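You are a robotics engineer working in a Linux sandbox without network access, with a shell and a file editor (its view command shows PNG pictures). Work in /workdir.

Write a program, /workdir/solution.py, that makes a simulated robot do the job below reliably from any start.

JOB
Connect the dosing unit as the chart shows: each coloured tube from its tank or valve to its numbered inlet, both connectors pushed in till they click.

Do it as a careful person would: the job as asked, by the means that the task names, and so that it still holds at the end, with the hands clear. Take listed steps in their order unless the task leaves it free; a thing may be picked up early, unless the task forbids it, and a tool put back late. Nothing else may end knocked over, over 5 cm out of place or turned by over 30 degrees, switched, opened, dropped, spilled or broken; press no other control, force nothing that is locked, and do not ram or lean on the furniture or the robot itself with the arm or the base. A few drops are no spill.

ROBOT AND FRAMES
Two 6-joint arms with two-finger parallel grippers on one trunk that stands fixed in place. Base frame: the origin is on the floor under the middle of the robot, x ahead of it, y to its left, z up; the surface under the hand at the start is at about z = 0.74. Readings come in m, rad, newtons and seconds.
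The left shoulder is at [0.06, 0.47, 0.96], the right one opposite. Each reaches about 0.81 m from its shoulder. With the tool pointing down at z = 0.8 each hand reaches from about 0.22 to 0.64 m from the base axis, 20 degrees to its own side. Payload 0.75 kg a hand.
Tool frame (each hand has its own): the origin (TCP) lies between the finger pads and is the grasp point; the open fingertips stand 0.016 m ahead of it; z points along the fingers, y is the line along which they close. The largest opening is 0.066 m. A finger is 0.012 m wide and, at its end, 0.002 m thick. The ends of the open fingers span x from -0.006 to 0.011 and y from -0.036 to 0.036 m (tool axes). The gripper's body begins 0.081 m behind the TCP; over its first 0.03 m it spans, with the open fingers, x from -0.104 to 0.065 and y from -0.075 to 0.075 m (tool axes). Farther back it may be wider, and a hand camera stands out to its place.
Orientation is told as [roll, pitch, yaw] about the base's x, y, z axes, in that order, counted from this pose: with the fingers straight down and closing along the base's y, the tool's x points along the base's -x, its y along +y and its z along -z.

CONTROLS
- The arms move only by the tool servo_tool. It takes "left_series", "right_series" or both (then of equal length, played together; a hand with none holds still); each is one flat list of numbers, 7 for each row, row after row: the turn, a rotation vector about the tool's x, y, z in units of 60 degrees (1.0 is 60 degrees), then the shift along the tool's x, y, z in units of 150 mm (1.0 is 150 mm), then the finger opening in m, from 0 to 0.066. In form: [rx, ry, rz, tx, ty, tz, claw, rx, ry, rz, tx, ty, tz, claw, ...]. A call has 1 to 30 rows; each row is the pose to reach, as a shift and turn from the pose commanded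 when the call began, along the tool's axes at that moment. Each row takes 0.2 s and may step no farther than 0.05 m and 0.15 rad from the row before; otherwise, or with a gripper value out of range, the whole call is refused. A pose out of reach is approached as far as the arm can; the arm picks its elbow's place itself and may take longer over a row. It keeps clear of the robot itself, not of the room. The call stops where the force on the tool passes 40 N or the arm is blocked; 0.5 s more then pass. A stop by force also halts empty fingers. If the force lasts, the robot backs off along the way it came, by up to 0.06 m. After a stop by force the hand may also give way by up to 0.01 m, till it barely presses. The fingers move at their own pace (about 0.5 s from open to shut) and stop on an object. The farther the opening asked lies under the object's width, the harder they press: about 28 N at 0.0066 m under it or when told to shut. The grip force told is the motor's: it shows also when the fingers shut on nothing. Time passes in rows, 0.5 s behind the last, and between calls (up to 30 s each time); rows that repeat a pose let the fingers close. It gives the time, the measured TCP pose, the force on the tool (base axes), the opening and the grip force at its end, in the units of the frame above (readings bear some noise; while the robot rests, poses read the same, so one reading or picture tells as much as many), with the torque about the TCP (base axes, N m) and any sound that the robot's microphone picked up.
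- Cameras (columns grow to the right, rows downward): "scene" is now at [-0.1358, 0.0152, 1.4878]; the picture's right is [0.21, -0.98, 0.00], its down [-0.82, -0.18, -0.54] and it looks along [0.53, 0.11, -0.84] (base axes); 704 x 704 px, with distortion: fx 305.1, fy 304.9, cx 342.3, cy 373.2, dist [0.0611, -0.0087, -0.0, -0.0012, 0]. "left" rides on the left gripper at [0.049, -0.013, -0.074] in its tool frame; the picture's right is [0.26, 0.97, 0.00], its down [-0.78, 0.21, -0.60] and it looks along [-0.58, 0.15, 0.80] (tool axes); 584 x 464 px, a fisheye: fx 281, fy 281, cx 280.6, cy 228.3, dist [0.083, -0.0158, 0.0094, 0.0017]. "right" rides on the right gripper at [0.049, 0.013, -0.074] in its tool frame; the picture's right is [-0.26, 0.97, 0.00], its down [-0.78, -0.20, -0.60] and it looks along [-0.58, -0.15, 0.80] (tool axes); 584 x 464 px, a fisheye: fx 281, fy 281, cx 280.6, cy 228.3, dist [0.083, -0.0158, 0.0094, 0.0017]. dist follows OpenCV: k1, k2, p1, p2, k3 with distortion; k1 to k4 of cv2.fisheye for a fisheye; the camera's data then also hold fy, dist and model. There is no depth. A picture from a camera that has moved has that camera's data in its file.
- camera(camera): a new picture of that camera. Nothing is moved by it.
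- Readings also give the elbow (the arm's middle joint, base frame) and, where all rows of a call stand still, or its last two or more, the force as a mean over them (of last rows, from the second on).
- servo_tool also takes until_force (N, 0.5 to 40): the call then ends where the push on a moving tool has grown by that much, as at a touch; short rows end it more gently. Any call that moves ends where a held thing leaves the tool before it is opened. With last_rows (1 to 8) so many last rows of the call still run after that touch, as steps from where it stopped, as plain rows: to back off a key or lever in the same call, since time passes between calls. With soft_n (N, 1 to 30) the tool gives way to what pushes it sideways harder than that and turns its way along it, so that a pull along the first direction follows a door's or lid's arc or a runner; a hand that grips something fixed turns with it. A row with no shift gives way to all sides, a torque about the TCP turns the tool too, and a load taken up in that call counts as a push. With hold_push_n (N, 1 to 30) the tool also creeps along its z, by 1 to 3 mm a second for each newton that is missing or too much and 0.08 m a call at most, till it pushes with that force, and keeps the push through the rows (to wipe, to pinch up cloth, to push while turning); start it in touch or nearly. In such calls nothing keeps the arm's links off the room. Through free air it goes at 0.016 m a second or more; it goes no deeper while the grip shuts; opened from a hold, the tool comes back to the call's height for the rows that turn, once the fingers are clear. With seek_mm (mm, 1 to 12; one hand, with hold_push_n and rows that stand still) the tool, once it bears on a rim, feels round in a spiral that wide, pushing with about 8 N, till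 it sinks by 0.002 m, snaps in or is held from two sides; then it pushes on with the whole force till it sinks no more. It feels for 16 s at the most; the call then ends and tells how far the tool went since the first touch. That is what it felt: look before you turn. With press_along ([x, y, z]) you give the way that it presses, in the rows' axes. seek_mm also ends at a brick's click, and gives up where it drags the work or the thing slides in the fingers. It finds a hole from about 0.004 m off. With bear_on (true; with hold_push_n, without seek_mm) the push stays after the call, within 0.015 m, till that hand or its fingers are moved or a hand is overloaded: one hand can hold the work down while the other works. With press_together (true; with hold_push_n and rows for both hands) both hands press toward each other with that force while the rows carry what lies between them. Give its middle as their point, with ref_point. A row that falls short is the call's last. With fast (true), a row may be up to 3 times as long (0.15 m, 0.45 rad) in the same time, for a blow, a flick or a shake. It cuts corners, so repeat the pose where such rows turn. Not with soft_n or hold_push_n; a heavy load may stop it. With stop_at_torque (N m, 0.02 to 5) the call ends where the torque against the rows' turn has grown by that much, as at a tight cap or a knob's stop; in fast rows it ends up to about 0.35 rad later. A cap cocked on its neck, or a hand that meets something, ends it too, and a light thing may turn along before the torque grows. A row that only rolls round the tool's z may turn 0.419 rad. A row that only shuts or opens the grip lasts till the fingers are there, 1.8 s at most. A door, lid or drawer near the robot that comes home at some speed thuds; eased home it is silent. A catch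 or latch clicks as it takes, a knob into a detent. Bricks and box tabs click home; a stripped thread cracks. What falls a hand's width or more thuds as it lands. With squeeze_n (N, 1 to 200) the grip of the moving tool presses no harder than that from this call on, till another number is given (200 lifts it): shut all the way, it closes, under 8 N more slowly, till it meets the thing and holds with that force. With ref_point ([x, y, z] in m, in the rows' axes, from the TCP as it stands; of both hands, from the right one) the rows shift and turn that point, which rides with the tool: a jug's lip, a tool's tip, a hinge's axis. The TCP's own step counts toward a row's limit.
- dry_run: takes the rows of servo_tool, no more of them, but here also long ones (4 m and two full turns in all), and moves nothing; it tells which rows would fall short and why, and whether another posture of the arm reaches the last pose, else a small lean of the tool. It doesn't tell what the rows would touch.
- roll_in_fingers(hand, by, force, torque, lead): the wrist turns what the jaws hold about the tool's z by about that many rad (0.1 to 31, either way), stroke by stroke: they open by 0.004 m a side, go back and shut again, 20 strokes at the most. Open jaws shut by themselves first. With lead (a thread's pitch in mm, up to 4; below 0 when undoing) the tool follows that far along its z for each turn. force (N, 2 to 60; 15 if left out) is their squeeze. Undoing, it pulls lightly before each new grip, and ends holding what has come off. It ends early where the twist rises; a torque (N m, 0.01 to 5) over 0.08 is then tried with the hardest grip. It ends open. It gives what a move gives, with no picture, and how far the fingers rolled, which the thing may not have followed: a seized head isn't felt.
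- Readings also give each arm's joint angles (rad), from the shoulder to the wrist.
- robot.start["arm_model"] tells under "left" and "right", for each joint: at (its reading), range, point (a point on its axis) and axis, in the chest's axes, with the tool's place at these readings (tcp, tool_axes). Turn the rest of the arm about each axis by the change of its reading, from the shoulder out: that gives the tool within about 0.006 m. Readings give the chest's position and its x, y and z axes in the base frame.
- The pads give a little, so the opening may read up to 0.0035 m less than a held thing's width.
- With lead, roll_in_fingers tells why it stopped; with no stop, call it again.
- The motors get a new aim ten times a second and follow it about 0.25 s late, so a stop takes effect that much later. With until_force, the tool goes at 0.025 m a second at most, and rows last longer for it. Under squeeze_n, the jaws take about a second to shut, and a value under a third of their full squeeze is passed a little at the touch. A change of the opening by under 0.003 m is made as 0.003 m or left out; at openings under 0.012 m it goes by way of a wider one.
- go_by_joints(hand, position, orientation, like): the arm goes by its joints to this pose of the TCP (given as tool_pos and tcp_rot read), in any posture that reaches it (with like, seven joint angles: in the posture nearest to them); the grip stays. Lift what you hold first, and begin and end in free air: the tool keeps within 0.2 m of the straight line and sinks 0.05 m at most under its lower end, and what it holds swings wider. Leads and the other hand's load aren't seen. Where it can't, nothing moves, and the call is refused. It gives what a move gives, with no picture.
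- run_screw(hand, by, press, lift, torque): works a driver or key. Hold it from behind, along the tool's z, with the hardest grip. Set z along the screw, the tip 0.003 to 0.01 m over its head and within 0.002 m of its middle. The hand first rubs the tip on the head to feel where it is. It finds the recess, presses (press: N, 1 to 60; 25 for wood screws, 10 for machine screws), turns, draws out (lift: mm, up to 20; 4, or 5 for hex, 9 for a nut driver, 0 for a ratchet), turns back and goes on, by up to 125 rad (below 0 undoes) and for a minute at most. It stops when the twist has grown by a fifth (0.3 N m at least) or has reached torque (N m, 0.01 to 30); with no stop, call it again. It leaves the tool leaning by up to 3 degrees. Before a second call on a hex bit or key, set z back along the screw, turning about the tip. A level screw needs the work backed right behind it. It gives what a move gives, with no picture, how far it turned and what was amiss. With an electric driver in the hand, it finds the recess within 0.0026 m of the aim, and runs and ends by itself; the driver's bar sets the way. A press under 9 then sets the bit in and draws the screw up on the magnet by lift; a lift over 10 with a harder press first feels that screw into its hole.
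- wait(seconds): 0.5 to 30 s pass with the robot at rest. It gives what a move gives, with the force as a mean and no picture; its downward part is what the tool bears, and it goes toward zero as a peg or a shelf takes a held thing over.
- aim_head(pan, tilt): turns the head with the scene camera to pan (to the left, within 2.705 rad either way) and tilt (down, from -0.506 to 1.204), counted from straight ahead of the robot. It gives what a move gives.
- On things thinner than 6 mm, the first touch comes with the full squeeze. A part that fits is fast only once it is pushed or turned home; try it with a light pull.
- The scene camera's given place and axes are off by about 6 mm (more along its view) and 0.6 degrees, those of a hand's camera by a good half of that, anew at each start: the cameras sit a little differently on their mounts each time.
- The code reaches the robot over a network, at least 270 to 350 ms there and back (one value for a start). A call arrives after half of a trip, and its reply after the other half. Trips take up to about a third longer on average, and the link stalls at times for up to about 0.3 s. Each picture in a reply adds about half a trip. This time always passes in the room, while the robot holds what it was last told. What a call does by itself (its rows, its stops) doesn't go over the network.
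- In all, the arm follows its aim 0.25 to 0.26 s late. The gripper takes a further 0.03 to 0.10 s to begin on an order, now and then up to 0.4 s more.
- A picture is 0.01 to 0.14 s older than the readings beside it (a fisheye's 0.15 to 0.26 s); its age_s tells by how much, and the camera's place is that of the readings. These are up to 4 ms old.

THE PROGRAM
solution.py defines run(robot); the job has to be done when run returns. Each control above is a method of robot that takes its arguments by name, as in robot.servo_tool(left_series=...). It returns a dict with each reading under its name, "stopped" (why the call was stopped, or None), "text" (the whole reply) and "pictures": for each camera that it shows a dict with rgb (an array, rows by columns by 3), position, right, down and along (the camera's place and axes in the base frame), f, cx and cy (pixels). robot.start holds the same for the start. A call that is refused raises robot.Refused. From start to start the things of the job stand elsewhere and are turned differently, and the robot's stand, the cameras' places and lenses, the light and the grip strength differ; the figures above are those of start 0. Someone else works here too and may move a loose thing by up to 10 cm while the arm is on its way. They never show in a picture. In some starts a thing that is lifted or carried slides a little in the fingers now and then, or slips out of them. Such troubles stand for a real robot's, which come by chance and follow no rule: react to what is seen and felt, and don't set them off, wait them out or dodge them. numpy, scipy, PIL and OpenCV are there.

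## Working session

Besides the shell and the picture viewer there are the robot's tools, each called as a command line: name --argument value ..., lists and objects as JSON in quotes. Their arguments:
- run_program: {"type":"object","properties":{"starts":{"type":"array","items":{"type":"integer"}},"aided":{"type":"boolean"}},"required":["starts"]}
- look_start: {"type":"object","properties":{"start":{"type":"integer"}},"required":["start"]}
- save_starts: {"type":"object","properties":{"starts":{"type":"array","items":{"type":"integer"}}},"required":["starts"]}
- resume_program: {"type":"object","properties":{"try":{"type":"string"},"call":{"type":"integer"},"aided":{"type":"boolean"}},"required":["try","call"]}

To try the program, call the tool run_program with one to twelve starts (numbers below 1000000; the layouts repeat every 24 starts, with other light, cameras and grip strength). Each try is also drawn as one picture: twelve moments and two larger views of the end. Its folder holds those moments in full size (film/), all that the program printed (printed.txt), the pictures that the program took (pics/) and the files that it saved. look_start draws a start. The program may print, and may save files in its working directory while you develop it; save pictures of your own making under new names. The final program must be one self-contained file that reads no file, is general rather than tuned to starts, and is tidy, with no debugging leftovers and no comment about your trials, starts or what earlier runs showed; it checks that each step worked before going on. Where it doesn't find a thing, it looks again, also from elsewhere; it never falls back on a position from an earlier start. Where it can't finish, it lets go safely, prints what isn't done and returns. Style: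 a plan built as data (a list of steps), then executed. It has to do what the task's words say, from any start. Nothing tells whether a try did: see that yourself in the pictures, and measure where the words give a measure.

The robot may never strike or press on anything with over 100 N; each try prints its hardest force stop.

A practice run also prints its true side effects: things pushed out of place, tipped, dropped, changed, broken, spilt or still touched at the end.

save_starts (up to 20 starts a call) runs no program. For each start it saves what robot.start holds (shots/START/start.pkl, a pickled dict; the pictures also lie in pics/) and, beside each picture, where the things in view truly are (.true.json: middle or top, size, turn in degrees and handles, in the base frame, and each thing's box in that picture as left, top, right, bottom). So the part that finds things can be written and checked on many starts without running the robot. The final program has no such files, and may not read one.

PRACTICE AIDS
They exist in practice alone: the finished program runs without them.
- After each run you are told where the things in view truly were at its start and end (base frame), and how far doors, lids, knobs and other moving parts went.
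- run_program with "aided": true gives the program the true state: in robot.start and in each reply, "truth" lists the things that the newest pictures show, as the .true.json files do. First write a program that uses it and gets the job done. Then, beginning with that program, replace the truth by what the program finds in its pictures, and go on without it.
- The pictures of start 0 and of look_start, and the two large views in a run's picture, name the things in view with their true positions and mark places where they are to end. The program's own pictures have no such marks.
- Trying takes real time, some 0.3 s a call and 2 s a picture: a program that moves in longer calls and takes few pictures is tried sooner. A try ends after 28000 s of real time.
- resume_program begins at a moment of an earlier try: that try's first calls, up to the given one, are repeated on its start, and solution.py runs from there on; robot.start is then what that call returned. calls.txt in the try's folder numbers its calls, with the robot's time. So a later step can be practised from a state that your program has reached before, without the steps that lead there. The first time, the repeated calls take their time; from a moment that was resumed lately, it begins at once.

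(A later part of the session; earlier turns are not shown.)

```bash
cd /workdir; cat src/p1_parts.py; cat build.py; cat src/dev.py
```

```text
"""Connects the dosing unit: every tube from its tank or valve to its inlet, pushed in till it clicks.

Places are given in the unit's frame, in metres: the origin is the mouth of inlet 3, x points into
the ports, y to the left and z up. The frame is found in the pictures at every start.
"""
import contextlib
import itertools
from dataclasses import dataclass, replace
from functools import cached_property

import cv2
import numpy as np
from scipy import ndimage
from scipy.spatial import KDTree
from scipy.spatial.transform import Rotation

# ---------------------------------------------------------------- the job and its parts

X, Y, Z = np.eye(3)
MM = 0.001

CHART = {
    "blue": ("WATER", "inlet 1"),
    "yellow": ("DISH SOAP", "inlet 2"),
    "pink": ("HAND SOAP", "inlet 3"),
    "green": ("FLOOR CLEANER", "inlet 4"),
    "purple": ("GLASS CLEANER", "inlet 5"),
}
TUBE_OF = {port: colour for colour, ports in CHART.items() for port in ports}
PARTNER = {port: other for ports in CHART.values() for port, other in (ports, ports[::-1])}
PORTS = {name: Y * y * MM for name, y in {
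    "WATER": 329.6, "HAND SOAP": 249.8, "GLASS CLEANER": 163.0,
    "inlet 1": 84.0, "inlet 2": 42.0, "inlet 3": 0.0, "inlet 4": -42.0, "inlet 5": -84.0,
    "DISH SOAP": -165.0, "FLOOR CLEANER": -252.2}.items()}

TABLE_IN_BASE = 0.74
TABLE = -46 * MM
UNIT_TOP = 50 * MM

# The connector's outline from its collar to its white spigot: place along the axis, radius.
PROFILE = np.array([(-27.9, 4.05), (-22.2, 5.05), (-15.45, 8.8), (13.1, 8.7),
                    (13.11, 4.1), (28.7, 4.1), (29.4, 3.5)]) * MM
TAIL, SHOULDER, TIP = PROFILE[[0, 3, -1], 0]
BARREL_RADIUS, TUBE_RADIUS = 8.4 * MM, 2.5 * MM
HOME_DEPTH = TIP - SHOULDER
LYING = TABLE + BARREL_RADIUS

# Lowest and highest hue (degrees) and the saturation from which a pixel counts in full.
COLOURS = {"blue": (190, 242, 0.35), "purple": (254, 298, 0.28), "pink": (304, 354, 0.17),
           "yellow": (43, 75, 0.48), "green": (90, 170, 0.3)}


@dataclass
class Mark:
    """A dark spot on the unit: its centroid, its upward direction and the spread of its ink."""
    point: np.ndarray
    up: np.ndarray
    spread: tuple
    port: str = None


MARKS = [Mark(point, Z, (2.05, 2.05) if name == "WATER" else (2.47, 2.47), name)
         for name, point in PORTS.items()]
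for digit_y, front, top in [(83.1, (1.9, 6.4), (2.1, 7.9)), (41.7, (3.1, 6.9), (3.8, 8.6)),
                            (-0.4, (3.1, 6.5), (3.85, 8.2)), (-42.5, (3.05, 6.0), (3.8, 7.4)),
                            (-83.8, (3.15, 6.6), (4.0, 8.1))]:
    MARKS.append(Mark(np.array([0.0, digit_y, -27.7]) * MM, Z, front))
    MARKS.append(Mark(np.array([19.8, digit_y, 26.0]) * MM, X, top))
MARK_POINTS = np.array([mark.point for mark in MARKS])

# The hand, in the tool's frame. A finger's edges are counted outward from its pad.
FINGERS_DOWN = np.diag([-1.0, 1.0, -1.0])
FINGER_EDGES = np.array([[(-22.6, 5.6, -40), (-2.2, 0, 16)], [(-2.2, 0, 16), (7.5, 0, 16)],
                         [(7.5, 2.1, 16), (14.8, 17.8, -20)]]) * MM
FINGER_SLOT = np.array([[(-12.7, 5.85, -40), (1.6, 1.9, 0)]]) * MM      # the edge of the dark slot in it
HAND_BODY = np.array(list(itertools.product((-104, -30, 65), (-75, 0, 75), (-81,)))) * MM
PAD = np.array([2.0, 0.0, 10.5]) * MM      # the point between the pads that goes on a connector's axis
BARREL, COLLAR, TUBE = -5 * MM, -28 * MM, -48 * MM      # where along that axis it can be gripped
GRIP_WIDTHS = {BARREL: (13 * MM, 18.5 * MM), COLLAR: (2.5 * MM, 14 * MM), TUBE: (1.2 * MM, 8 * MM)}
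WIDE, NARROW, SHUT = 0.066, 0.027, 0.0


class Setback(Exception):
    """A step did not work out."""


# ---------------------------------------------------------------- geometry

def unit(v):
    return v / (np.linalg.norm(v, axis=-1, keepdims=True) + 1e-12)


def turn(vector):
    return Rotation.from_rotvec(vector).as_matrix()


def rotvec(matrix):
    return Rotation.from_matrix(matrix).as_rotvec()


def ramp(value, zero, one):
    return np.clip((value - zero) / (one - zero), 0, 1)


@dataclass
class Pose:
    pos: np.ndarray
    rot: np.ndarray

    def __matmul__(self, other):
        return Pose(self.outward(other.pos), self.rot @ other.rot)

    def inverse(self):
        return Pose(-self.pos @ self.rot, self.rot.T)

    def outward(self, points):
        return points @ self.rot.T + self.pos

    def inward(self, points):
        return (points - self.pos) @ self.rot

    def shifted(self, shift):
        return Pose(self.pos + shift, self.rot)

    def nudged(self, step):
        """Shifted and turned by six numbers in its own axes."""
        return self @ Pose(step[:3], turn(step[3:6]))

    def towards(self, other, share):
        swing = turn(rotvec(other.rot @ self.rot.T) * share)
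        return Pose(self.pos + (other.pos - self.pos) * share, swing @ self.rot)

    def apart(self, other):
        return np.linalg.norm(other.pos - self.pos), np.linalg.norm(rotvec(other.rot @ self.rot.T))


def pointing(centre, axis):
    """The pose of a connector: x along its axis, y level."""
    side = unit(np.cross(Z, axis))
    return Pose(np.array(centre, float), np.array([axis, side, np.cross(axis, side)]).T)


def seated(port, depth=HOME_DEPTH):
    """The pose of a connector whose tip is this deep in the port."""
    return pointing(PORTS[port] + X * (depth - TIP), X)


def attitude(heading, pitch, lean=0.0):
    """Tool axes: fingers pitched forward, leaned about the heading, then headed (degrees)."""
    heading, pitch, lean = np.radians([heading, pitch, lean])
    return turn(Z * heading) @ turn(X * lean) @ turn(-Y * pitch) @ FINGERS_DOWN


def gripping(connector, pitch, lean, at=BARREL):
    """The pose of a hand that takes this connector with its fingertips just clear of the table."""
    rot = attitude(0, pitch, lean)
    hand = connector @ Pose(X * at - rot @ PAD, rot)
    tips = (FINGER_EDGES[1] + Y * NARROW / 2) * np.array([[(1, 1, 1)], [(1, -1, 1)]])
    return withdrawn(hand, max(0.0, TABLE + 0.5 * MM - hand.outward(tips)[..., 2].min()))


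def withdrawn(hand, distance):
    return hand.shifted(-distance * hand.rot[:, 2])


def leaned(pose, lean):
    return pose @ Pose(np.zeros(3), turn(X * np.radians(lean)))


def in_fingers(centre, axis):
    """The pose, in the tool's frame, of a connector that the pads have centred between them."""
    axis = unit(axis * (1, 0, 1))
    return Pose(centre * (1, 0, 1), np.array([axis, Y, np.cross(axis, Y)]).T)


def finger_depths(points, opening):
    """How deep points of the tool's frame lie within a finger, and within the gap between the two."""
    (front_top, front), _, (rear, rear_top) = FINGER_EDGES
    up = front[2] - points[..., 2]
    front_slope = (front_top - front) / (front[2] - front_top[2])
    rear_slope = (rear_top - rear) / (rear[2] - rear_top[2])
    within = np.minimum(up, np.minimum(points[..., 0] - front[0] - front_slope[0] * up,
                                       rear[0] + rear_slope[0] * up - points[..., 0]))
    out = np.abs(points[..., 1]) - opening / 2
    return (np.minimum(within, np.minimum(out, rear[1] + rear_slope[1] * up - out)),
            np.minimum(within, -out))


def estimate(misses, mean, covariance, start=None, rounds=4):
    """The likeliest state and its covariance, from a prior and from misses told in sigmas."""
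    state, prior = (mean if start is None else start).copy(), np.linalg.inv(covariance)
    for _ in range(rounds):
        miss = misses(state)
        slope = np.array([misses(state + step) - miss for step in np.eye(len(state)) * 1e-6]).T * 1e6
        weight = 1 / (1 + (miss / max(2.0, 2 * np.median(np.abs(miss)))) ** 2)
        information = slope.T @ (weight[:, None] * slope) + prior
        state = state - np.linalg.solve(information, slope.T @ (weight * miss) + prior @ (state - mean))
    return state, np.linalg.inv(information)
import sys
mode=sys.argv[1]
s=''.join(open(f'/workdir/src/{f}.py').read() for f in('p1_parts','p2_vision','p3_arm','p4_job'))
if mode=='final': s=''.join(l for l in s.splitlines(True) if not l.rstrip().endswith('#DBG'))
else: s+=open('/workdir/src/dev.py').read()
open('/workdir/solution.py','w').write(s);compile(s,'solution.py','exec');print(len(s.splitlines()),'lines')


# ---- development only
import pickle, time, traceback
np.set_printoptions(precision=1, suppress=True, linewidth=200)
D = dict(n=0, truth=None, log=[], fits=[], job=None, t=0, pic=0)
class Spy:
    def __init__(s, r): s.r = r; s.start = r.start; s.Refused = r.Refused
    def __getattr__(s, name):
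        def call(**kw):
            o = getattr(s.r, name)(**kw); D['n'] += 1; D['t'] = o.get('t', D['t'])
            if name == 'camera': D['truth'] = o.get('truth'); D['pic'] = D['n']
            e = {k: v for k, v in o.items() if k not in ('pictures', 'text')}
            e['pictures'] = {c: {k: v for k, v in p.items() if k != 'rgb'} for c, p in o.get('pictures', {}).items()}
            D['log'].append((name, kw, e))
            if o.get('stopped'): dbg_print('  !! stopped', D['n'], o['stopped'])
            if o.get('heard'): dbg_print('  !! heard', D['n'], o['heard'])
            for k in o:
                if 'reach' in k or 'short' in k: dbg_print('  !!', k, o[k])
            return o
        return call
def origin():
    y = D['job'].arms[0].base.inverse().pos[1]
    return np.array([.5259, min((.005, .055, -.095), key=lambda v: abs(v - y)), .786])
def truth_of(colour, pose):
    T = [x for x in D['truth'] or [] if x['name'] == colour + ' connector']
    return min(T, key=lambda x: np.linalg.norm(x['centre'] - origin() - pose.pos)) if T else None
def dbg(tag, move, pose, quality, view):
    t = truth_of(move.colour, pose); arm = move.arm; h = arm.hand.inverse() @ pose
    s = '' if t is None else ' ERR %s yaw %.1f tilt %s' % ((pose.pos + origin() - t['centre']) * 1e3, (np.degrees(np.arctan2(pose.rot[1, 0], pose.rot[0, 0])) - t['yaw']) % 180 - 90, t['tilt'] - 90)
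    dbg_print('  #%d %s q%.2f m%d%s at %s ax %s hand %s %.1f%s' % (D['pic'], tag, quality, len(view.found), '*' * any(m.port == move.port for m, _ in view.found), pose.pos * 1e3, np.degrees(pose.rot[1:, 0]), h.pos * 1e3, np.degrees(np.arcsin(h.rot[2, 0])), s))
    D['fits'].append(dict(tag=tag, n=D['pic'], side=arm.side, colour=move.colour, port=move.port, pose=(pose.pos, pose.rot), cam=(view.pose.pos, view.pose.rot), hand=(arm.hand.pos, arm.hand.rot), width=arm.width, white=view.white, truth=t, origin=origin(), q=quality, state=arm.state, cov=arm.covariance, joints=arm.q))
def dbg_print(*a): D['out'].append(' '.join(map(str, a)))
D['out'] = []
def dbg_look(move):
    if not LOOKS: return
    arm = move.arm; keep = arm.state, arm.covariance
    v = arm.picture(); v.found = []; arm.state, arm.covariance = keep; dbg('last', move, arm.hand @ move.held, 0, v)
def dbg_job(job): D['job'] = job
def dbg_table(table, move):
    dbg_print('== call %d t %.0f loose' % (D['n'], D['t']), ' '.join('%s(%d,%d,%d)' % (c[:2], p.pos[0] * 1e3, p.pos[1] * 1e3, np.degrees(np.arctan2(p.rot[1, 0], p.rot[0, 0]))) for c, ps in table.loose.items() for p in ps))
    if move: dbg_print('== MOVE %s(%d,%d,%d) %s %s P%d L%d/%d c%.1f k%.1f%s%s%s' % (move.colour[:3], *move.connector.pos[:2] * 1e3, np.degrees(np.arctan2(move.connector.rot[1, 0], move.connector.rot[0, 0])), move.port.replace('inlet ', 'i')[:5], move.arm.side[0], move.pitch, move.grasp_lean, move.lean, move.cost, clutter(move.grasp_pose, table.obstacles(move.connector)), ' COLLAR' * (move.at == COLLAR), ' TUBE' * (move.at == TUBE), ' TO(%d,%d)' % tuple(move.lay_down.pos[:2] * 1e3) if move.lay_down else ' INPORT' if move.in_port else ''))
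LOOKS = False
D['snaps'] = {}
def plain(v): return ('pose', v.pos, v.rot) if isinstance(v, Pose) else v
def unplain(v): return Pose(*v[1:]) if isinstance(v, tuple) and len(v) == 3 and isinstance(v[0], str) else v
def dbg_snapshot(job):
    import copy
    D['snaps'][D['n']] = copy.deepcopy(dict(t=D['t'], base=plain(job.base), filled=job.filled, detours=job.detours, last_seen={c: [plain(p) for p in ps] for c, ps in job.last_seen.items()}, sighted=[(c, plain(p)) for c, p in job.sighted],
        arms=[{k: plain(v) for k, v in vars(a).items() if k not in ('robot', 'model')} for a in job.arms],
        setbacks=[{k: (v.side if k == 'arm' else plain(v)) for k, v in vars(m).items() if k != 'view'} for m in job.setbacks]))
def restore(robot, L, S):
    robot.start = L['start']; job = Job(robot); job.base = unplain(S['base']); job.filled = dict(S['filled']); job.detours = list(S.get('detours', [])); job.sighted = [(c, unplain(p)) for c, p in S.get('sighted', [])]
    for a, d in zip(job.arms, S['arms']): vars(a).update({k: unplain(v) for k, v in d.items()})
    job.setbacks = [Move(**{k: (job.arms[v == 'right'] if k == 'arm' else unplain(v)) for k, v in d.items() if k not in ('colour', 'caged')}) for d in S['setbacks']]
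    job.last_seen.update({c: [unplain(p) for p in ps] for c, ps in S.get('last_seen', {}).items()})
    for a in job.arms: a.force = np.zeros(3)
    D['job'] = job
    return job
RESUME = None
_run = run
def run(robot):
    try:
        if RESUME:
            L = pickle.load(open('/workdir/runs/%s/log.pkl' % RESUME[0], 'rb')); job = restore(Spy(robot), L, L['snaps'][RESUME[1]]); job.connect_all(); job.park(); print(job.filled)
        else: _run(Spy(robot))
    except Exception: traceback.print_exc(file=__import__('sys').stdout)
    open('debug.txt', 'w').write('\n'.join(D['out']) + '\n')
    print('END calls', D['n'], 't', D['t'], 'cpu', time.process_time())
    pickle.dump(dict(log=D['log'], fits=D['fits'], snaps=D['snaps'], start={k: v for k, v in robot.start.items()}), open('log.pkl', 'wb'))
```

```bash
cd /workdir; cat src/p2_vision.py
```

```text
# ---------------------------------------------------------------- pictures

def sample(image, pixels):
    flat = pixels.reshape(-1, 2).astype(np.float32)
    grid = np.resize(flat, (len(flat) // 512 + 1, 512, 2))
    values = cv2.remap(image, grid, None, cv2.INTER_LINEAR, borderMode=cv2.BORDER_REPLICATE)
    return values.reshape(grid.size // 2, -1)[:len(flat)].reshape(pixels.shape[:-1] + image.shape[2:])


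def white_of(rgb):
    """The colour in which this camera shows white things."""
    pixels = rgb.reshape(-1, 3)
    top = pixels.max(1)
    pale = (top >= np.median(top)) & (pixels.min(1) > 0.7 * top)
    unclipped = pale & (top < 250)
    chosen = unclipped if unclipped.sum() > 2000 else pale
    return np.median(pixels[chosen], axis=0) if chosen.any() else np.full(3, 200, np.float32)


class View:
    """A picture with its lens and its pose."""

    def __init__(self, picture, white=None):
        self.rgb = np.asarray(picture["rgb"], np.float32)
        self.white = white_of(self.rgb) if white is None else white
        axes = np.array([picture["right"], picture["down"], picture["along"]], float).T
        self.told = Pose(np.array(picture["position"], float), Rotation.from_matrix(axes).as_matrix())
        self.pose = self.told
        self.focal = np.array([picture["f"], picture.get("fy", picture["f"])])
        self.middle = np.array([picture["cx"], picture["cy"]])
        self.lens = picture["dist"]
        self.fisheye = picture.get("model") == "fisheye"

    def through_lens(self, points):
        k, flat = self.lens, points[..., :2]
        if self.fisheye:
            radius = np.linalg.norm(flat, axis=-1, keepdims=True) + 1e-12
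            angle = np.arctan2(radius, points[..., 2:])
            flat = flat / radius * angle * np.polyval([k[3], k[2], k[1], k[0], 1], angle ** 2)
        else:
            flat = flat / np.maximum(points[..., 2:], 1e-3)
            square = np.minimum((flat ** 2).sum(-1, keepdims=True), 4.0)
            skew = np.array([k[3], k[2]])
            flat = flat * (np.polyval([k[4], k[1], k[0], 1], square) + 2 * (flat @ skew)[..., None]) + skew * square
        return flat * self.focal + self.middle

    def project(self, points):
        return self.through_lens(self.pose.inward(points))

    def shows(self, pixels, border=2):
        inside = (pixels >= border) & (pixels <= np.array(self.rgb.shape[1::-1]) - 1 - border)
        return inside.all(-1)

    def shade_at(self, colour, points):
        pixels = self.project(points)
        return sample(self.shades[colour], pixels) * self.shows(pixels)

    def blank(self, colour, points):
        """Leaves the thing that these points span out of a colour's shade."""
        corners = cv2.convexHull(self.project(points).round().astype(np.int32))
        cv2.fillConvexPoly(self.shades[colour], corners, 0)
        cv2.polylines(self.shades[colour], [corners], True, 0, 3)

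    @cached_property
    def shades(self):
        """For every tube colour, and for white, how surely each pixel has it."""
        balanced = cv2.GaussianBlur(self.rgb, (0, 0), 0.6) / self.white
        hue, saturation, value = cv2.split(cv2.cvtColor(balanced.astype(np.float32), cv2.COLOR_RGB2HSV))
        shades = {colour: ramp(hue, low - 3, low + 3) * ramp(hue, high + 3, high - 3)
                  * ramp(saturation, 0.6 * full, full) * ramp(value, 0.12, 0.22)
                  for colour, (low, high, full) in COLOURS.items()}
        shades["any"] = sum(shades.values())
        shades["white"] = ramp(saturation, 0.33, 0.17) * ramp(value, 0.35, 0.55) * (1 - shades["any"])
        return shades

    @cached_property
    def ground(self):
        """The picture without its thin things."""
        return cv2.medianBlur(self.rgb.astype(np.uint8), 9).astype(np.float32)

    @cached_property
    def tints(self):
        return self.off_colour(cv2.GaussianBlur(self.rgb, (0, 0), 0.6), self.ground)

    @cached_property
    def table(self):
        pixels = self.project(table_grid(10 * MM))
        return np.median(sample(self.rgb, pixels[self.shows(pixels)]), axis=0)

    @cached_property
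    def table_tints(self):
        return self.off_colour(self.rgb, self.table)

    def off_colour(self, colours, ground):
        """The part of these colours that no lighter or darker ground explains."""
        colours, ground = colours / self.white, unit(ground / self.white)
        return colours - ground * (colours * ground).sum(-1, keepdims=True)

    def edges(self, pixels, normals, reach, fitness):
        """Where the best edge crosses each normal, to a fraction of a pixel, and whether there is one."""
        steps = np.arange(-reach - 2, reach + 2.01, 0.5)
        line = pixels[:, None] + normals[:, None] * steps[:, None]
        colours = sample(self.rgb, line)
        sharpness = np.linalg.norm(ndimage.gaussian_filter1d(colours, 1.5, axis=1, order=1), axis=-1)
        strength = (sharpness[:, 4:-4] * fitness(line[:, :-8], line[:, 8:])
                    / (1 + 0.5 * (steps[4:-4] / reach) ** 2))
        best = strength.argmax(1) + 4
        window = colours[np.arange(len(pixels))[:, None], best[:, None] + np.arange(-4, 5)]
        contrast = window[:, 0] - window[:, -1]
        inner = ((window - window[:, -1:]) * contrast[:, None]).sum((1, 2)) / ((contrast ** 2).sum(1) + 1e-6)
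        found = pixels + normals * (steps[best] - 2.25 + 0.5 * inner)[:, None]
        return found, (strength.max(1) > 2.5) & (np.linalg.norm(contrast, axis=1) > 25) & self.shows(found, 4)


# ---------------------------------------------------------------- the unit's marks

def find_mark(view, mark, margin):
    """The pixel of a mark's centroid if it shows whole within the margin (mm), else None."""
    if abs(np.cross(Y, mark.up) @ unit(mark.point - view.pose.pos)) < 0.3:
        return None
    spread = np.array(mark.spread)
    centre, *beside = view.project(mark.point + np.array([0 * Y, Y, mark.up]) * MM)
    grain = 1 / np.linalg.norm(beside - centre, axis=1)
    half = 1.9 * spread + margin + 1.5 * grain
    grid = np.stack(np.meshgrid(*[np.arange(-h, h, 0.5) for h in half]), -1)
    plane = np.array([Y, mark.up]) * MM
    pixels = view.project(mark.point + grid @ plane)
    if not view.shows(pixels).all():
        return None
    patch = sample(view.rgb, pixels)
    grey = patch.max(-1)
    near = (np.abs(grid) < margin + spread).all(-1)
    paper, ink = np.percentile(grey[near], 85), grey[near].min()
    if ink > 0.72 * paper or paper < 30:
        return None
    blobs, _ = ndimage.label(grey < 0.6 * paper + 0.4 * ink)
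    sizes = np.bincount(blobs.ravel())
    sizes[np.r_[0, blobs[0], blobs[-1], blobs[:, 0], blobs[:, -1]]] = 0
    if sizes.max() < 25 * spread.prod():
        return None
    blob = ndimage.binary_dilation(blobs == sizes.argmax(), iterations=3)
    ring = patch[ndimage.binary_dilation(blob, iterations=2) & ~blob]
    paper = np.median(ring, axis=0)
    if np.percentile(np.abs(ring - paper).max(1), 92) > 0.3 * paper.max() or paper.max() <= ink:
        return None
    weight = ramp(grey, paper.max(), 0.2 * paper.max() + 0.8 * ink)[blob]
    centroid = np.average(grid[blob], axis=0, weights=weight)
    seen = np.sqrt(np.average((grid[blob] - centroid) ** 2, axis=0, weights=weight))
    if (seen < 0.88 * spread).any() or (seen > np.hypot(1.12 * spread, 1.1 * grain)).any():
        return None
    return view.project(mark.point + centroid @ plane)


def find_marks(view, margin, marks=MARKS):
    found = [(mark, find_mark(view, mark, margin)) for mark in marks]
    return [(mark, pixel) for mark, pixel in found if pixel is not None]


def mark_misses(view, camera, found):
    """How far marks lie from where a camera at this pose should see them, in sigmas."""
    local = camera.inward(np.array([mark.point for mark, _ in found]))
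    slack = np.array([0.2 if mark.port else 0.4 for mark, _ in found]) * MM
    sigma = np.hypot(0.15, slack * view.focal[0] / np.linalg.norm(local, axis=1))
    return ((view.through_lens(local) - [pixel for _, pixel in found]) / sigma[:, None]).ravel()


def marks_beside(eye, connector):
    """The marks that this connector leaves in full view."""
    along = np.linspace(TAIL, TIP, 20)
    spine = connector.outward(X * along[:, None]) - eye
    clearance = np.linalg.norm(np.cross(unit(MARK_POINTS - eye)[:, None], spine), axis=-1) - np.interp(along, *PROFILE.T)
    return [mark for mark, gap in zip(MARKS, clearance.min(1)) if gap > 1.8 * max(mark.spread) * MM]


def recognise_unit(view, places, turns, spread):
    """Tries camera poses in the unit's frame. Sets the one at which most marks fit, and gives them."""
    scale = view.focal[0] / np.linalg.norm(places.mean(0)) * MM
    grey = cv2.GaussianBlur(view.rgb.max(-1), (0, 0), 0.7)
    width = int(9 * scale) * 2 + 3
    paper = cv2.morphologyEx(grey, cv2.MORPH_CLOSE, np.ones((width, width), np.uint8))
    dark = cv2.GaussianBlur(ramp((paper - grey) / (paper + 30), 0.12, 0.35), (0, 0), 2.5 * scale)
    dark -= cv2.GaussianBlur(dark, (0, 0), 7 * scale)
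    scores = sample(dark, view.through_lens((MARK_POINTS - places[:, None]) @ turns)).sum(1)
    anchors = view.through_lens((MARK_POINTS[[3, 7]] - places[:, None]) @ turns)
    best = ([], view.pose)
    for _ in range(6):
        top = scores.argmax()
        scores[np.abs(anchors - anchors[top]).max((1, 2)) < 8 * scale] = -np.inf
        guess = view.pose = Pose(places[top], turns[top])
        for margin in (9, 6, 4):
            found = find_marks(view, margin)
            if len(found) < 4:
                break
            step, _ = estimate(lambda s: mark_misses(view, guess.nudged(s), found),
                               np.zeros(6), np.diag(np.repeat(spread, 3) ** 2))
            view.pose = guess.nudged(step)
        else:
            fits = np.abs(mark_misses(view, view.pose, found)).reshape(-1, 2).max(1) < 4
            best = max(best, (list(itertools.compress(found, fits)), view.pose), key=lambda b: len(b[0]))
    found, view.pose = best
    sure = len(found) >= 7 and any(mark.port and not mark.port.startswith("inlet") for mark, _ in found)
    return found if sure else []


def locate_unit(view):
    """Searches the table for the unit. Gives the base's pose in the unit's frame, or None."""
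    x, y, yaw = np.meshgrid(np.arange(0.42, 0.62, 0.004), np.arange(-0.22, 0.22, 0.004), np.radians(np.arange(-9, 9.1, 1.5)))
    origins = np.stack([x.ravel(), y.ravel(), np.full(x.size, TABLE_IN_BASE - TABLE)], 1)
    back = turn(-Z * yaw.reshape(-1, 1))
    places = np.einsum("nij,nj->ni", back, view.told.pos - origins)
    return view.pose @ view.told.inverse() if recognise_unit(view, places, back @ view.told.rot, (0.008, 0.012)) else None


# ---------------------------------------------------------------- connectors and tubes

# How a connector may rest: raised off the table (mm) and tipped forward (degrees).
RESTS = [(0, 0), (10, 25), (10, -20), (15, 0), (25, 45), (30, 20), (30, -20), (45, 0)]


def table_grid(step):
    x, y = np.meshgrid(np.arange(-0.33, -0.012, step), np.arange(-0.42, 0.48, step), indexing="ij")
    return np.stack([x, y, np.full_like(x, LYING)], -1)


def likeness(view, colour, centres, axes):
    """How well a connector at each of these poses explains the picture; about 1 for a real one."""
    across = unit(np.cross(axes, centres - view.pose.pos))
    lowest = (view.rgb / view.white).min(-1)

    def seen(image, along, aside):
        along, aside = (steps[..., None] * MM for steps in np.meshgrid(along, aside))
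        return sample(image, view.project(centres[:, None, None] + axes[:, None, None] * along + across[:, None, None] * aside))

    def mean(image, along, aside):
        return seen(image, along, aside).mean((1, 2))

    def fill(along, aside):
        """How nearly the places on both sides of the axis have the barrel's own tint."""
        unlike = np.linalg.norm(seen(view.table_tints, along, np.unique([-aside, aside])) - tint, axis=-1)
        return ramp(unlike, np.linalg.norm(tint, axis=-1) + 1e-3, 0).min(1).mean(1)

    barrel = (-11, -5.5, 0, 5.5, 11)
    core = (barrel, (-2.5, 2.5))
    tint = np.median(seen(view.table_tints, *core), axis=(1, 2), keepdims=True)
    paler = mean(lowest, (22, 26), 0) / np.maximum(mean(lowest, *core), (view.table / view.white).min())
    return (0.15 * mean(view.shades[colour], *core) + 0.5 * fill(barrel, 5.5) - 0.15 * fill((-13, -2, 9), 13)
            + 0.2 * fill((-26, -38, -48), 0) - 0.12 * fill((-36, -44), 6) - 0.23 * fill((25, 33), 0)
            + 0.2 * mean(view.shades["white"], (22, 26), (-1.5, 1.5)) + 0.23 * ramp(paler, 1.1, 1.6))


def spot_connectors(view, colour, least):
    """Scores and rough poses of the connectors of one colour that lie on the table, the clearest first."""
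    grid = table_grid(2.5 * MM)
    shade = view.shade_at(colour, grid)
    thick = ndimage.uniform_filter(shade, 4) > 0.5
    if not thick.any():
        return []
    wide = ndimage.minimum_filter(shade, (1, 5))
    tape = ndimage.maximum_filter(ndimage.uniform_filter(wide, (80, 1), mode="constant") > 0.6, (101, 13))
    headings = np.radians(np.arange(0, 360, 12))
    centres = np.repeat(grid[thick], len(headings), axis=0)
    axes = np.tile(turn(Z * headings[:, None])[..., 0], (thick.sum(), 1))
    scores = 0.06 * np.minimum(axes[:, 0], 0) - 0.4 * np.repeat(tape[thick], len(headings))
    along = sum(view.shade_at(colour, centres + axes * step * MM) for step in (-13, -6, 9)) > 1.2
    scores[along] += likeness(view, colour, centres[along], axes[along])
    spotted = []
    while scores.max() > least and len(spotted) < 4:
        top = scores.argmax()
        alike = ((np.linalg.norm(centres - centres[top], axis=1) < 8 * MM) & (axes @ axes[top] > 0.85))
        weight = np.maximum(scores[alike] - scores[top] + 0.08, 0)
        pose = pointing(np.average(centres[alike], axis=0, weights=weight), unit(weight @ axes[alike]))
        spotted.append((scores[top], pose))
        scores[(np.abs(pose.inward(centres)) < np.array([28, 12, 12]) * MM).all(1)] = 0
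    return spotted


def hull_of(connector):
    """Points on the top and the sides of a connector."""
    along = np.linspace(TAIL, TIP, 20)[:, None]
    return connector.outward(X * along + np.array([-Y, Z, Y])[:, None] * np.interp(along, *PROFILE.T)).reshape(-1, 3)


def spine_of(connector):
    return connector.outward(X * np.linspace(-14, 10, 7)[:, None] * MM)


def sag(length):
    """The height of a plugged tube at this length behind its connector."""
    share = ramp(length, 0, 0.15)
    return (TABLE + TUBE_RADIUS) * share ** 2 * (3 - 2 * share)


def leg_of(port, bend=0.0, twist=0.0):
    """The part of a plugged tube that hangs in the air; it curves sideways by the bend and the twist."""
    length = np.arange(0.0, 0.15, 0.003)
    share = length / 0.15
    heading = share * (bend + twist * share)
    behind = np.cumsum(np.cos(heading)) * 0.003 + SHOULDER - TAIL
    return PORTS[port] + np.stack([-behind, np.cumsum(np.sin(heading)) * 0.003, sag(length)], 1)


def trace_leg(view, port):
    legs = np.array([leg_of(port, bend, twist) for bend in np.arange(-2, 2.01, 0.1) for twist in np.arange(-1, 1.01, 0.25)])
    barrel = sample(view.rgb, view.project(spine_of(seated(port)))).mean(0)
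    pixels = view.project(legs)
    tint = unit(view.off_colour(barrel, sample(view.ground, pixels)))
    return legs[(sample(view.tints, pixels) * tint).sum(-1).clip(-0.02, 0.1).sum(1).argmax()]


def lying_tubes(view, hanging):
    """Points of the table on which something thin and coloured shows that is not one of the hanging points."""
    grid = table_grid(2 * MM) + Z * (TUBE_RADIUS - BARREL_RADIUS)
    tint = np.linalg.norm(sample(view.tints, view.project(grid)), axis=-1)
    pieces, _ = ndimage.label(tint > 0.055)
    lying = grid[(pieces > 0) & (np.bincount(pieces.ravel())[pieces] > 20) & (tint > 0.75 * ndimage.maximum_filter(tint, 5))]
    return lying[KDTree(view.project(hanging)).query(view.project(lying))[0] > 2.5]


def outline(eye):
    """A connector's silhouette from an eye in its own frame: points, normals, and which are spigot."""
    reach = np.linalg.norm(eye[1:])
    away = np.array([0, -eye[1], -eye[2]]) / reach
    aside = np.cross(X, away)
    rows = []
    for (s0, r0), (s1, r1) in zip(PROFILE, PROFILE[1:]):
        slope = (r1 - r0) / (s1 - s0)
        for s in np.arange(s0 + 0.8 * MM, s1, 1.5 * MM):
            radius = r0 + slope * (s - s0)
            cosine = (slope * (s - eye[0]) - radius) / reach
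            if abs(cosine) < 1:
                rows += [(s, radius, sign * np.arccos(cosine), slope, 0) for sign in (-1, 1)]
    for s, radius in PROFILE:
        rows += [(s, radius, angle, 0, 1) for angle in np.arange(0, 2 * np.pi, 1.1 * MM / radius)]
    s, radius, angle, slope, rim = np.array(rows).T[..., None]
    radial = np.cos(angle) * away + np.sin(angle) * aside
    points = s * X + radius * radial
    rays = unit(points - eye)
    normals = unit(np.cross(np.where(rim, np.cross(X, radial), X + slope * radial), rays))
    normals *= np.sign((normals * radial).sum(1, keepdims=True))
    spigot = s[:, 0] > SHOULDER
    probes = (points + normals * 0.05 * MM)[:, None] + rays[:, None] * np.arange(-50, 50, 0.5)[:, None] * MM
    solid = np.interp(probes[..., 0], *PROFILE.T, left=0, right=0) > np.linalg.norm(probes[..., 1:], axis=-1)
    solid &= spigot[:, None] | (probes[..., 0] < SHOULDER)
    tube = (probes[..., 0] < TAIL) & (np.linalg.norm(probes[..., 1:], axis=-1) < TUBE_RADIUS + MM)
    free = ~(solid | tube).any(1)
    return points[free], normals[free], spigot[free]


def fit_connector(view, colour, guess, spread, hand, opening):
    """Fits a connector's silhouette to the picture. Gives its pose and the share of it that fits.

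    The spread tells how far off the guess may be: along its x, y, z, then about its y and z.
    """
    def posed(state):
        return guess.nudged(np.r_[state[:3], 0, state[3:5]])

    state, covariance = np.zeros(6), np.diag(np.r_[spread, 0.1] ** 2)
    for reach in (12, 7, 4, 3, 2):
        pose = posed(state)
        points, normals, spigot = outline(pose.inward(view.pose.pos))
        placed = pose.outward(points)
        sight = view.pose.pos + (placed - view.pose.pos)[:, None] * np.linspace(0.3, 1, 60)[:, None]
        pixels = view.project(placed)
        clear = view.shows(pixels, 4) & (finger_depths(hand.inward(sight), opening)[0] < -0.7 * MM).all(1)
        points, pixels, spigot = points[clear], pixels[clear], spigot[clear]
        across = unit(view.project(pose.outward(points + normals[clear] * 0.1 * MM)) - pixels)
        if len(points) < 20:
            return pose, 0.0

        def fitness(inner, outer):
            inner, outer = (np.where(spigot[:, None], sample(view.shades["white"], side),
                                     sample(view.shades[colour], side)) for side in (inner, outer))
            return inner * (1 - 0.85 * outer)

        edges, seen = view.edges(pixels, across, reach, fitness)
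        if seen.sum() < 15:
            return pose, 0.0

        def misses(s):
            off = ((view.project(posed(s).outward(points)) - edges) * across).sum(1) + s[5]
            return off[seen] / 0.5

        state, _ = estimate(misses, np.zeros(6), covariance, state, rounds=2)
    fits = np.abs(misses(state)) < 2
    return posed(state), (fits & ~spigot[seen]).sum() / max((~spigot).sum(), 40)


def locate_connector(view, colour, guesses, hand, opening):
    """Like fit_connector, from rough guesses, for a connector that may rest tilted on other tubes."""
    best = (None, 0.0)
    spread = (4 * MM, 4 * MM, 4 * MM, 0.15, 0.15)
    for (rise, tilt), guess in itertools.product(RESTS, guesses):
        raised = guess.shifted(unit(view.pose.pos - guess.pos) * rise * MM) @ Pose(np.zeros(3), turn(Y * np.radians(tilt)))
        pose, quality = fit_connector(view, colour, raised, spread, hand, opening)
        if quality > best[1] and pose.outward(X * np.array([[TAIL], [TIP]]))[:, 2].min() > TABLE - 2 * MM:
            best = (pointing(pose.pos, pose.rot[:, 0]), quality)
        if best[1] > 0.85:
            break
    return best


def finger_outline(opening, edges=FINGER_EDGES):
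    """Points on the fingers' edges, and points a little farther round each finger."""
    points, ahead = [], []
    for side in (-1, 1):
        for start, end in (edges + Y * opening / 2) * (1, side, 1):
            count = int(np.clip(np.linalg.norm(end - start) / (3 * MM), 4, 14))
            on_edge = start + (end - start) * np.linspace(0.12, 0.88, count)[:, None]
            points.append(on_edge)
            ahead.append(on_edge + unit(end - start) * side * 0.1 * MM)
    return np.vstack(points), np.vstack(ahead)
```

```bash
cd /workdir; cat src/p3_arm.py
```

```text
# ---------------------------------------------------------------- arms

JOINTS = [0, 1, 3, 4, 5, 6]
STIFFNESS = np.array([58.0, 270.0, 270.0, 70.0, 130.0, 30.0])       # N m / rad
TRAIL = np.array([[2.0, 6.0, 11.0, 1.0, 1.0, 5.0],                  # by how much the joints trail their aim,
                  [-3.0, -16.0, -5.0, -6.0, -7.0, 0.0]]) * 0.001    # going up and going down
WAIST_LEAD = 0.122                                                  # beyond this the arm counts as blocked
PLAY = np.radians([0.08, 0.06, 0.08, 0.15, 0.2, 0.15])              # of the links against the motors

# What is learnt about an arm: joint offsets, their play, the camera's mount, the unit's place.
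OFFSETS, SWAY, MOUNT, PLACE = slice(0, 6), slice(6, 12), slice(12, 18), slice(18, 22)
DOUBT = np.r_[np.radians([1.5, 0.7, 0.8, 2.5, 2.0, 3.0]), PLAY,
              [4.5 * MM] * 3, [np.radians(0.4)] * 3, 12 * MM, 12 * MM, 3 * MM, np.radians(0.8)]


class Kinematics:
    def __init__(self, model, chest, chest_axes):
        self.zero = np.array(model["at"])[JOINTS]
        self.limits = np.array(model["range"])[JOINTS].T
        self.points = np.array(model["point"])[JOINTS] @ chest_axes + chest
        self.axes = unit(np.array(model["axis"])[JOINTS] @ chest_axes)
        self.tool = Pose(np.array(model["tcp"]) @ chest_axes + chest,
                         Rotation.from_matrix((np.array(model["tool_axes"]) @ chest_axes).T).as_matrix())

    def chain(self, q):
        """The tool's pose and the Jacobian at these joint angles."""
        link, axes, points = Pose(np.zeros(3), np.eye(3)), [], []
        for swing, point, axis in zip(turn(self.axes * (q - self.zero)[:, None]), self.points, self.axes):
            axes.append(link.rot @ axis)
            points.append(link.outward(point))
            link = link @ Pose(point - swing @ point, swing)
        tool, axes = link @ self.tool, np.array(axes)
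        return tool, np.vstack([np.cross(axes, tool.pos - np.array(points)).T, axes.T])

    def forward(self, q):
        return self.chain(q)[0]

    def within_limits(self, q):
        return self.forward(np.clip(q, self.limits[0] + 0.005, self.limits[1] - 0.005))

    def inverse(self, goal, q):
        """Joint angles near q for this pose, or None."""
        for _ in range(30):
            tool, jacobian = self.chain(q)
            miss = np.r_[goal.pos - tool.pos, rotvec(goal.rot @ tool.rot.T)]
            if np.abs(miss).max() < 2e-5:
                return q
            step = np.linalg.solve(jacobian.T @ jacobian + 1e-5 * np.eye(6), jacobian.T @ miss)
            q = q + step * min(1.0, 0.35 / np.abs(step).max())
        return None


class Arm:
    """One arm with its camera. It learns from every picture where its hand truly is."""

    def __init__(self, robot, side):
        start = robot.start
        self.robot, self.side, self.sign = robot, side, 1 if side == "left" else -1
        self.model = Kinematics(start["arm_model"][side], np.array(start["chest position"]),
                                np.array(start["chest axes"]))
        self.heard = ""
        self.read(start)
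        self.commanded = self.model.forward(self.q)
        self.opening = WIDE
        self.trail = TRAIL
        self.told_mount = self.commanded.inverse() @ View(start["pictures"][side]).told
        self.state, self.covariance = np.zeros(len(DOUBT)), np.diag(DOUBT ** 2)
        self.last_seen_at = self.q
        self.white = None
        self.base = Pose(np.zeros(3), np.eye(3))
        self.parking = Pose(np.array([0.3, 0.4 * self.sign, 0.97]), attitude(0, 5))
        self.parked_q = self.model.inverse(self.parking, self.q)

    # -- where the hand is

    def read(self, reply):
        rot = Rotation.from_euler("xyz", reply[f"{self.side}_tcp_rot"]).as_matrix() @ FINGERS_DOWN
        q = np.array(reply[f"{self.side}_joint angles"])[JOINTS]
        exact = self.model.inverse(Pose(np.array(reply[f"{self.side}_tool_pos"]), rot), q)
        self.q = q if exact is None else exact
        self.width = reply[f"{self.side}_gripper_width"]
        self.force = np.array(reply[f"{self.side}_wrist_force"])
        self.heard += str(reply.get("heard", ""))

    @property
    def clicked(self):
        return "snap" in self.heard or "click" in self.heard

    def base_at(self, state):
        return Pose(state[PLACE][:3], turn(Z * state[PLACE][3])) @ self.base

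    def hand_at(self, state):
        return self.base_at(state) @ self.model.forward(self.q + state[OFFSETS] + state[SWAY])

    def mount_at(self, state):
        return self.told_mount.nudged(state[MOUNT])

    def camera_at(self, state):
        return self.hand_at(state) @ self.mount_at(state)

    @property
    def hand(self):
        return self.hand_at(self.state)

    def joints_for(self, hand, near=None):
        """The joint readings at which the hand truly has this pose, or None."""
        offset = self.state[OFFSETS] + self.state[SWAY]
        q = self.model.inverse(self.base_at(self.state).inverse() @ hand, (self.q if near is None else near) + offset)
        return None if q is None else q - offset

    def strain(self, hand):
        """What speaks against a pose: joints near their limits, a stretched wrist, things in the way."""
        body, fingers = hand.outward(HAND_BODY), hand.outward(finger_outline(NARROW)[0])
        if ((body[:, 2] < np.where(body[:, 0] > -8 * MM, UNIT_TOP, TABLE + 25 * MM)).any()
                or ((fingers[:, 0] > 0) & (fingers[:, 2] < UNIT_TOP - 15 * MM)).any()):
            return np.inf
        q = self.joints_for(hand, self.parked_q)
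        if q is None:
            return np.inf
        room = np.minimum(q - self.model.limits[0], self.model.limits[1] - q).min()
        if room < 0.05 or q[4] < 0.15:
            return np.inf
        return 2 * ramp(room, 0.25, 0.05) + 2 * ramp(q[4], 0.45, 0.15)

    # -- moving

    def send(self, poses, opening=None):
        """Commands a series of poses as the motors read them."""
        self.opening = self.opening if opening is None else opening
        for first in range(0, len(poses), 30):
            batch = poses[first:first + 30]
            series = [float(number) for row in (self.commanded.inverse() @ pose for pose in batch)
                      for number in (*(rotvec(row.rot) / np.radians(60)), *(row.pos / 0.15), self.opening)]
            try:
                reply = self.robot.servo_tool(**{f"{self.side}_series": series})
            except self.robot.Refused as refusal:
                raise Setback(f"the {self.side} arm refused to move ({refusal})") from None
            self.read(reply)
            self.commanded = batch[-1]
            if reply["stopped"] or self.strays(0.1, 0.35):
                self.commanded = self.model.forward(self.q)
                raise Setback(f"the {self.side} arm " + (reply["stopped"] or "fell short").split(";")[0])

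    def strays(self, distance, angle):
        return np.greater(self.model.forward(self.q).apart(self.commanded), (distance, angle)).any()

    def command(self, goals, stride, opening=None):
        poses, last = [], self.commanded
        for goal in goals:
            distance, angle = last.apart(goal)
            count = int(max(distance / stride, angle / min(0.13, 6 * stride))) + 1
            poses += [last.towards(goal, (i + 1) / count) for i in range(count)]
            last = goal
        self.send(poses, opening)

    def trailing(self, motion):
        """By how much each joint's command has to lead for a motion in these directions."""
        share = ramp(motion, -0.002, 0.002)
        return self.trail[0] * share + self.trail[1] * (1 - share)

    def travel(self, *hands, opening=None, stride=0.035):
        """Takes the hand through these poses."""
        goals, q = [], self.q
        for hand in hands:
            before, q = q, self.joints_for(hand, q)
            if q is None:
                raise Setback(f"the {self.side} arm cannot reach there")
            goals.append(self.model.within_limits(q + self.trailing(q - before)))
        self.command(goals + goals[-1:], stride, opening)

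    def swing(self, q, opening=None):
        """A long move through free air, all joints turning evenly."""
        if q is None:
            raise Setback(f"the {self.side} arm cannot reach there")
        goal = q + self.trailing(q - self.q)
        self.command([self.model.within_limits(step) for step in np.linspace(self.q, goal, 6)[1:]], 0.04, opening)
        self.trail = TRAIL

    def creep(self, hand):
        """A short, slow move, from which the joints' trailing is learnt."""
        before = self.q
        self.travel(hand, stride=5 * MM)
        aim = self.model.inverse(self.commanded, self.q)
        if aim is not None:
            signs, moved = np.array([[1], [-1]]), self.q - before
            errors = aim - self.q - self.trail
            errors *= (signs * moved > 0.003) | ((signs * errors > 0) & (np.abs(moved) <= 0.003))
            self.trail = np.clip(self.trail + 0.7 * errors + 0.35 * errors[::-1], TRAIL - 0.015, TRAIL + 0.015)

    def press(self, hands, point, force):
        """Comes from behind and goes through these poses, pressing at a point with a force."""
        path = [self.joints_for(hand) for hand in (hands[0].shifted(-X * 0.02), *hands)]
        if any(q is None for q in path):
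            raise Setback(f"the {self.side} arm cannot reach there")
        to_base = self.base_at(self.state).rot.T
        wrench = np.r_[to_base @ force, to_base @ np.cross(point - hands[0].pos, force)]
        bend = self.model.chain(path[1] + self.state[OFFSETS])[1].T @ wrench / STIFFNESS
        goals = []
        for before, q in zip(path, path[1:]):
            goal = q + bend + self.trailing(q - before)
            goal[0] = np.clip(goal[0], self.q[0] - WAIST_LEAD, self.q[0] + WAIST_LEAD)
            goals.append(self.model.within_limits(goal))
        self.command(goals, 0.03)

    def grip(self, opening):
        self.send([self.commanded] * 2, opening)

    def relax(self):
        """Stays where it is and stops pressing."""
        self.command([self.model.forward(self.q + self.trail.mean(0))], 0.03)

    def take_post(self, place, angles):
        """Goes, by the readings alone, to a pose that is given for the left hand."""
        heading, pitch, lean = angles
        pose = Pose(np.array(place) * (1, self.sign, 1), attitude(heading * self.sign, pitch, lean * self.sign))
        self.swing(self.model.inverse(pose, self.parked_q), WIDE)

    def park(self):
        here = self.model.forward(self.q)
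        if here.apart(self.parking)[0] > 0.04:
            if here.pos[2] < TABLE_IN_BASE + 0.11:
                self.command([withdrawn(here, 0.03).shifted(Z * (TABLE_IN_BASE + 0.1 - here.pos[2]))], 0.03)
            self.swing(self.parked_q)
        if self.strays(0.02, 0.06):
            # After an aim out of reach the robot counts from where it got to.
            self.commanded = self.model.forward(self.q)

    # -- looking

    def picture(self):
        view = View(self.robot.camera(camera=self.side)["pictures"][self.side], self.white)
        self.white = view.white
        exact = self.model.inverse(view.told @ self.told_mount.inverse(), self.q)
        self.q = self.q if exact is None else exact
        kept = np.exp(-np.abs(self.q - self.last_seen_at).max() / 0.4 - 0.05)
        fade = np.ones(len(DOUBT))
        fade[SWAY] = kept
        self.state, self.covariance = self.state * fade, self.covariance * np.outer(fade, fade)
        self.covariance[SWAY, SWAY] += np.diag(PLAY ** 2) * (1 - kept ** 2)
        self.last_seen_at = self.q
        view.pose = self.camera_at(self.state)
        return view

    def learn(self, view, found):
        if found:
            self.state, self.covariance = estimate(lambda s: mark_misses(view, self.camera_at(s), found),
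                                                   self.state, self.covariance, rounds=5)
        view.pose, view.found = self.camera_at(self.state), found

    def look(self, marks=MARKS, margin=5):
        view = self.picture()
        self.learn(view, find_marks(view, margin, marks))
        return view

    def recognise(self):
        """Looks for the unit without trusting the arm's readings. Gives the view if it is found."""
        view = self.picture()
        swings = turn(np.radians(list(itertools.product(np.arange(-10, 10.1, 1.0), repeat=3))))
        found = recognise_unit(view, np.tile(view.pose.pos, (len(swings), 1)), swings @ view.pose.rot, (0.015, 0.05))
        self.learn(view, found)
        return view if found else None

    def learn_mount(self, views):
        """Measures where the camera sits from the open fingers, dark in all of the views."""
        view = views[0]
        view.rgb = np.max([other.rgb for other in views], axis=0)
        grey = np.log(view.rgb.max(-1) + 20)
        points, ahead = finger_outline(WIDE, np.r_[FINGER_EDGES, FINGER_SLOT])

        def seen_from(mount):
            view.pose = mount
            along = unit(view.project(ahead) - view.project(points))
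            return view.project(points), np.stack([along[:, 1], -along[:, 0]], 1)

        mount = self.mount_at(self.state)
        normals = seen_from(mount)[1]
        shifts = np.array(list(itertools.product(np.arange(-18, 18.1), repeat=3))) * MM
        pixels = view.project(points - shifts[:, None])
        contrast = (sample(grey, pixels + 2.5 * normals) - sample(grey, pixels - 2.5 * normals)).clip(-0.2, 0.2)
        mount, state = mount.shifted(shifts[contrast.sum(1).argmax()]), None
        for reach in (6, 3, 2):
            pixels, normals = seen_from(mount)
            edges, seen = view.edges(pixels, normals, reach, lambda a, b: sample(grey, b) > sample(grey, a))
            if seen.mean() < 0.5:
                raise Setback(f"the {self.side} camera does not show its fingers")

            def misses(s):
                return ((view.through_lens(self.mount_at(s).inward(points)) - edges) * normals).sum(1)[seen] / 0.8

            state, covariance = estimate(misses, self.state, self.covariance, state)
            mount = self.mount_at(state)
        self.state, self.covariance = state, covariance
```

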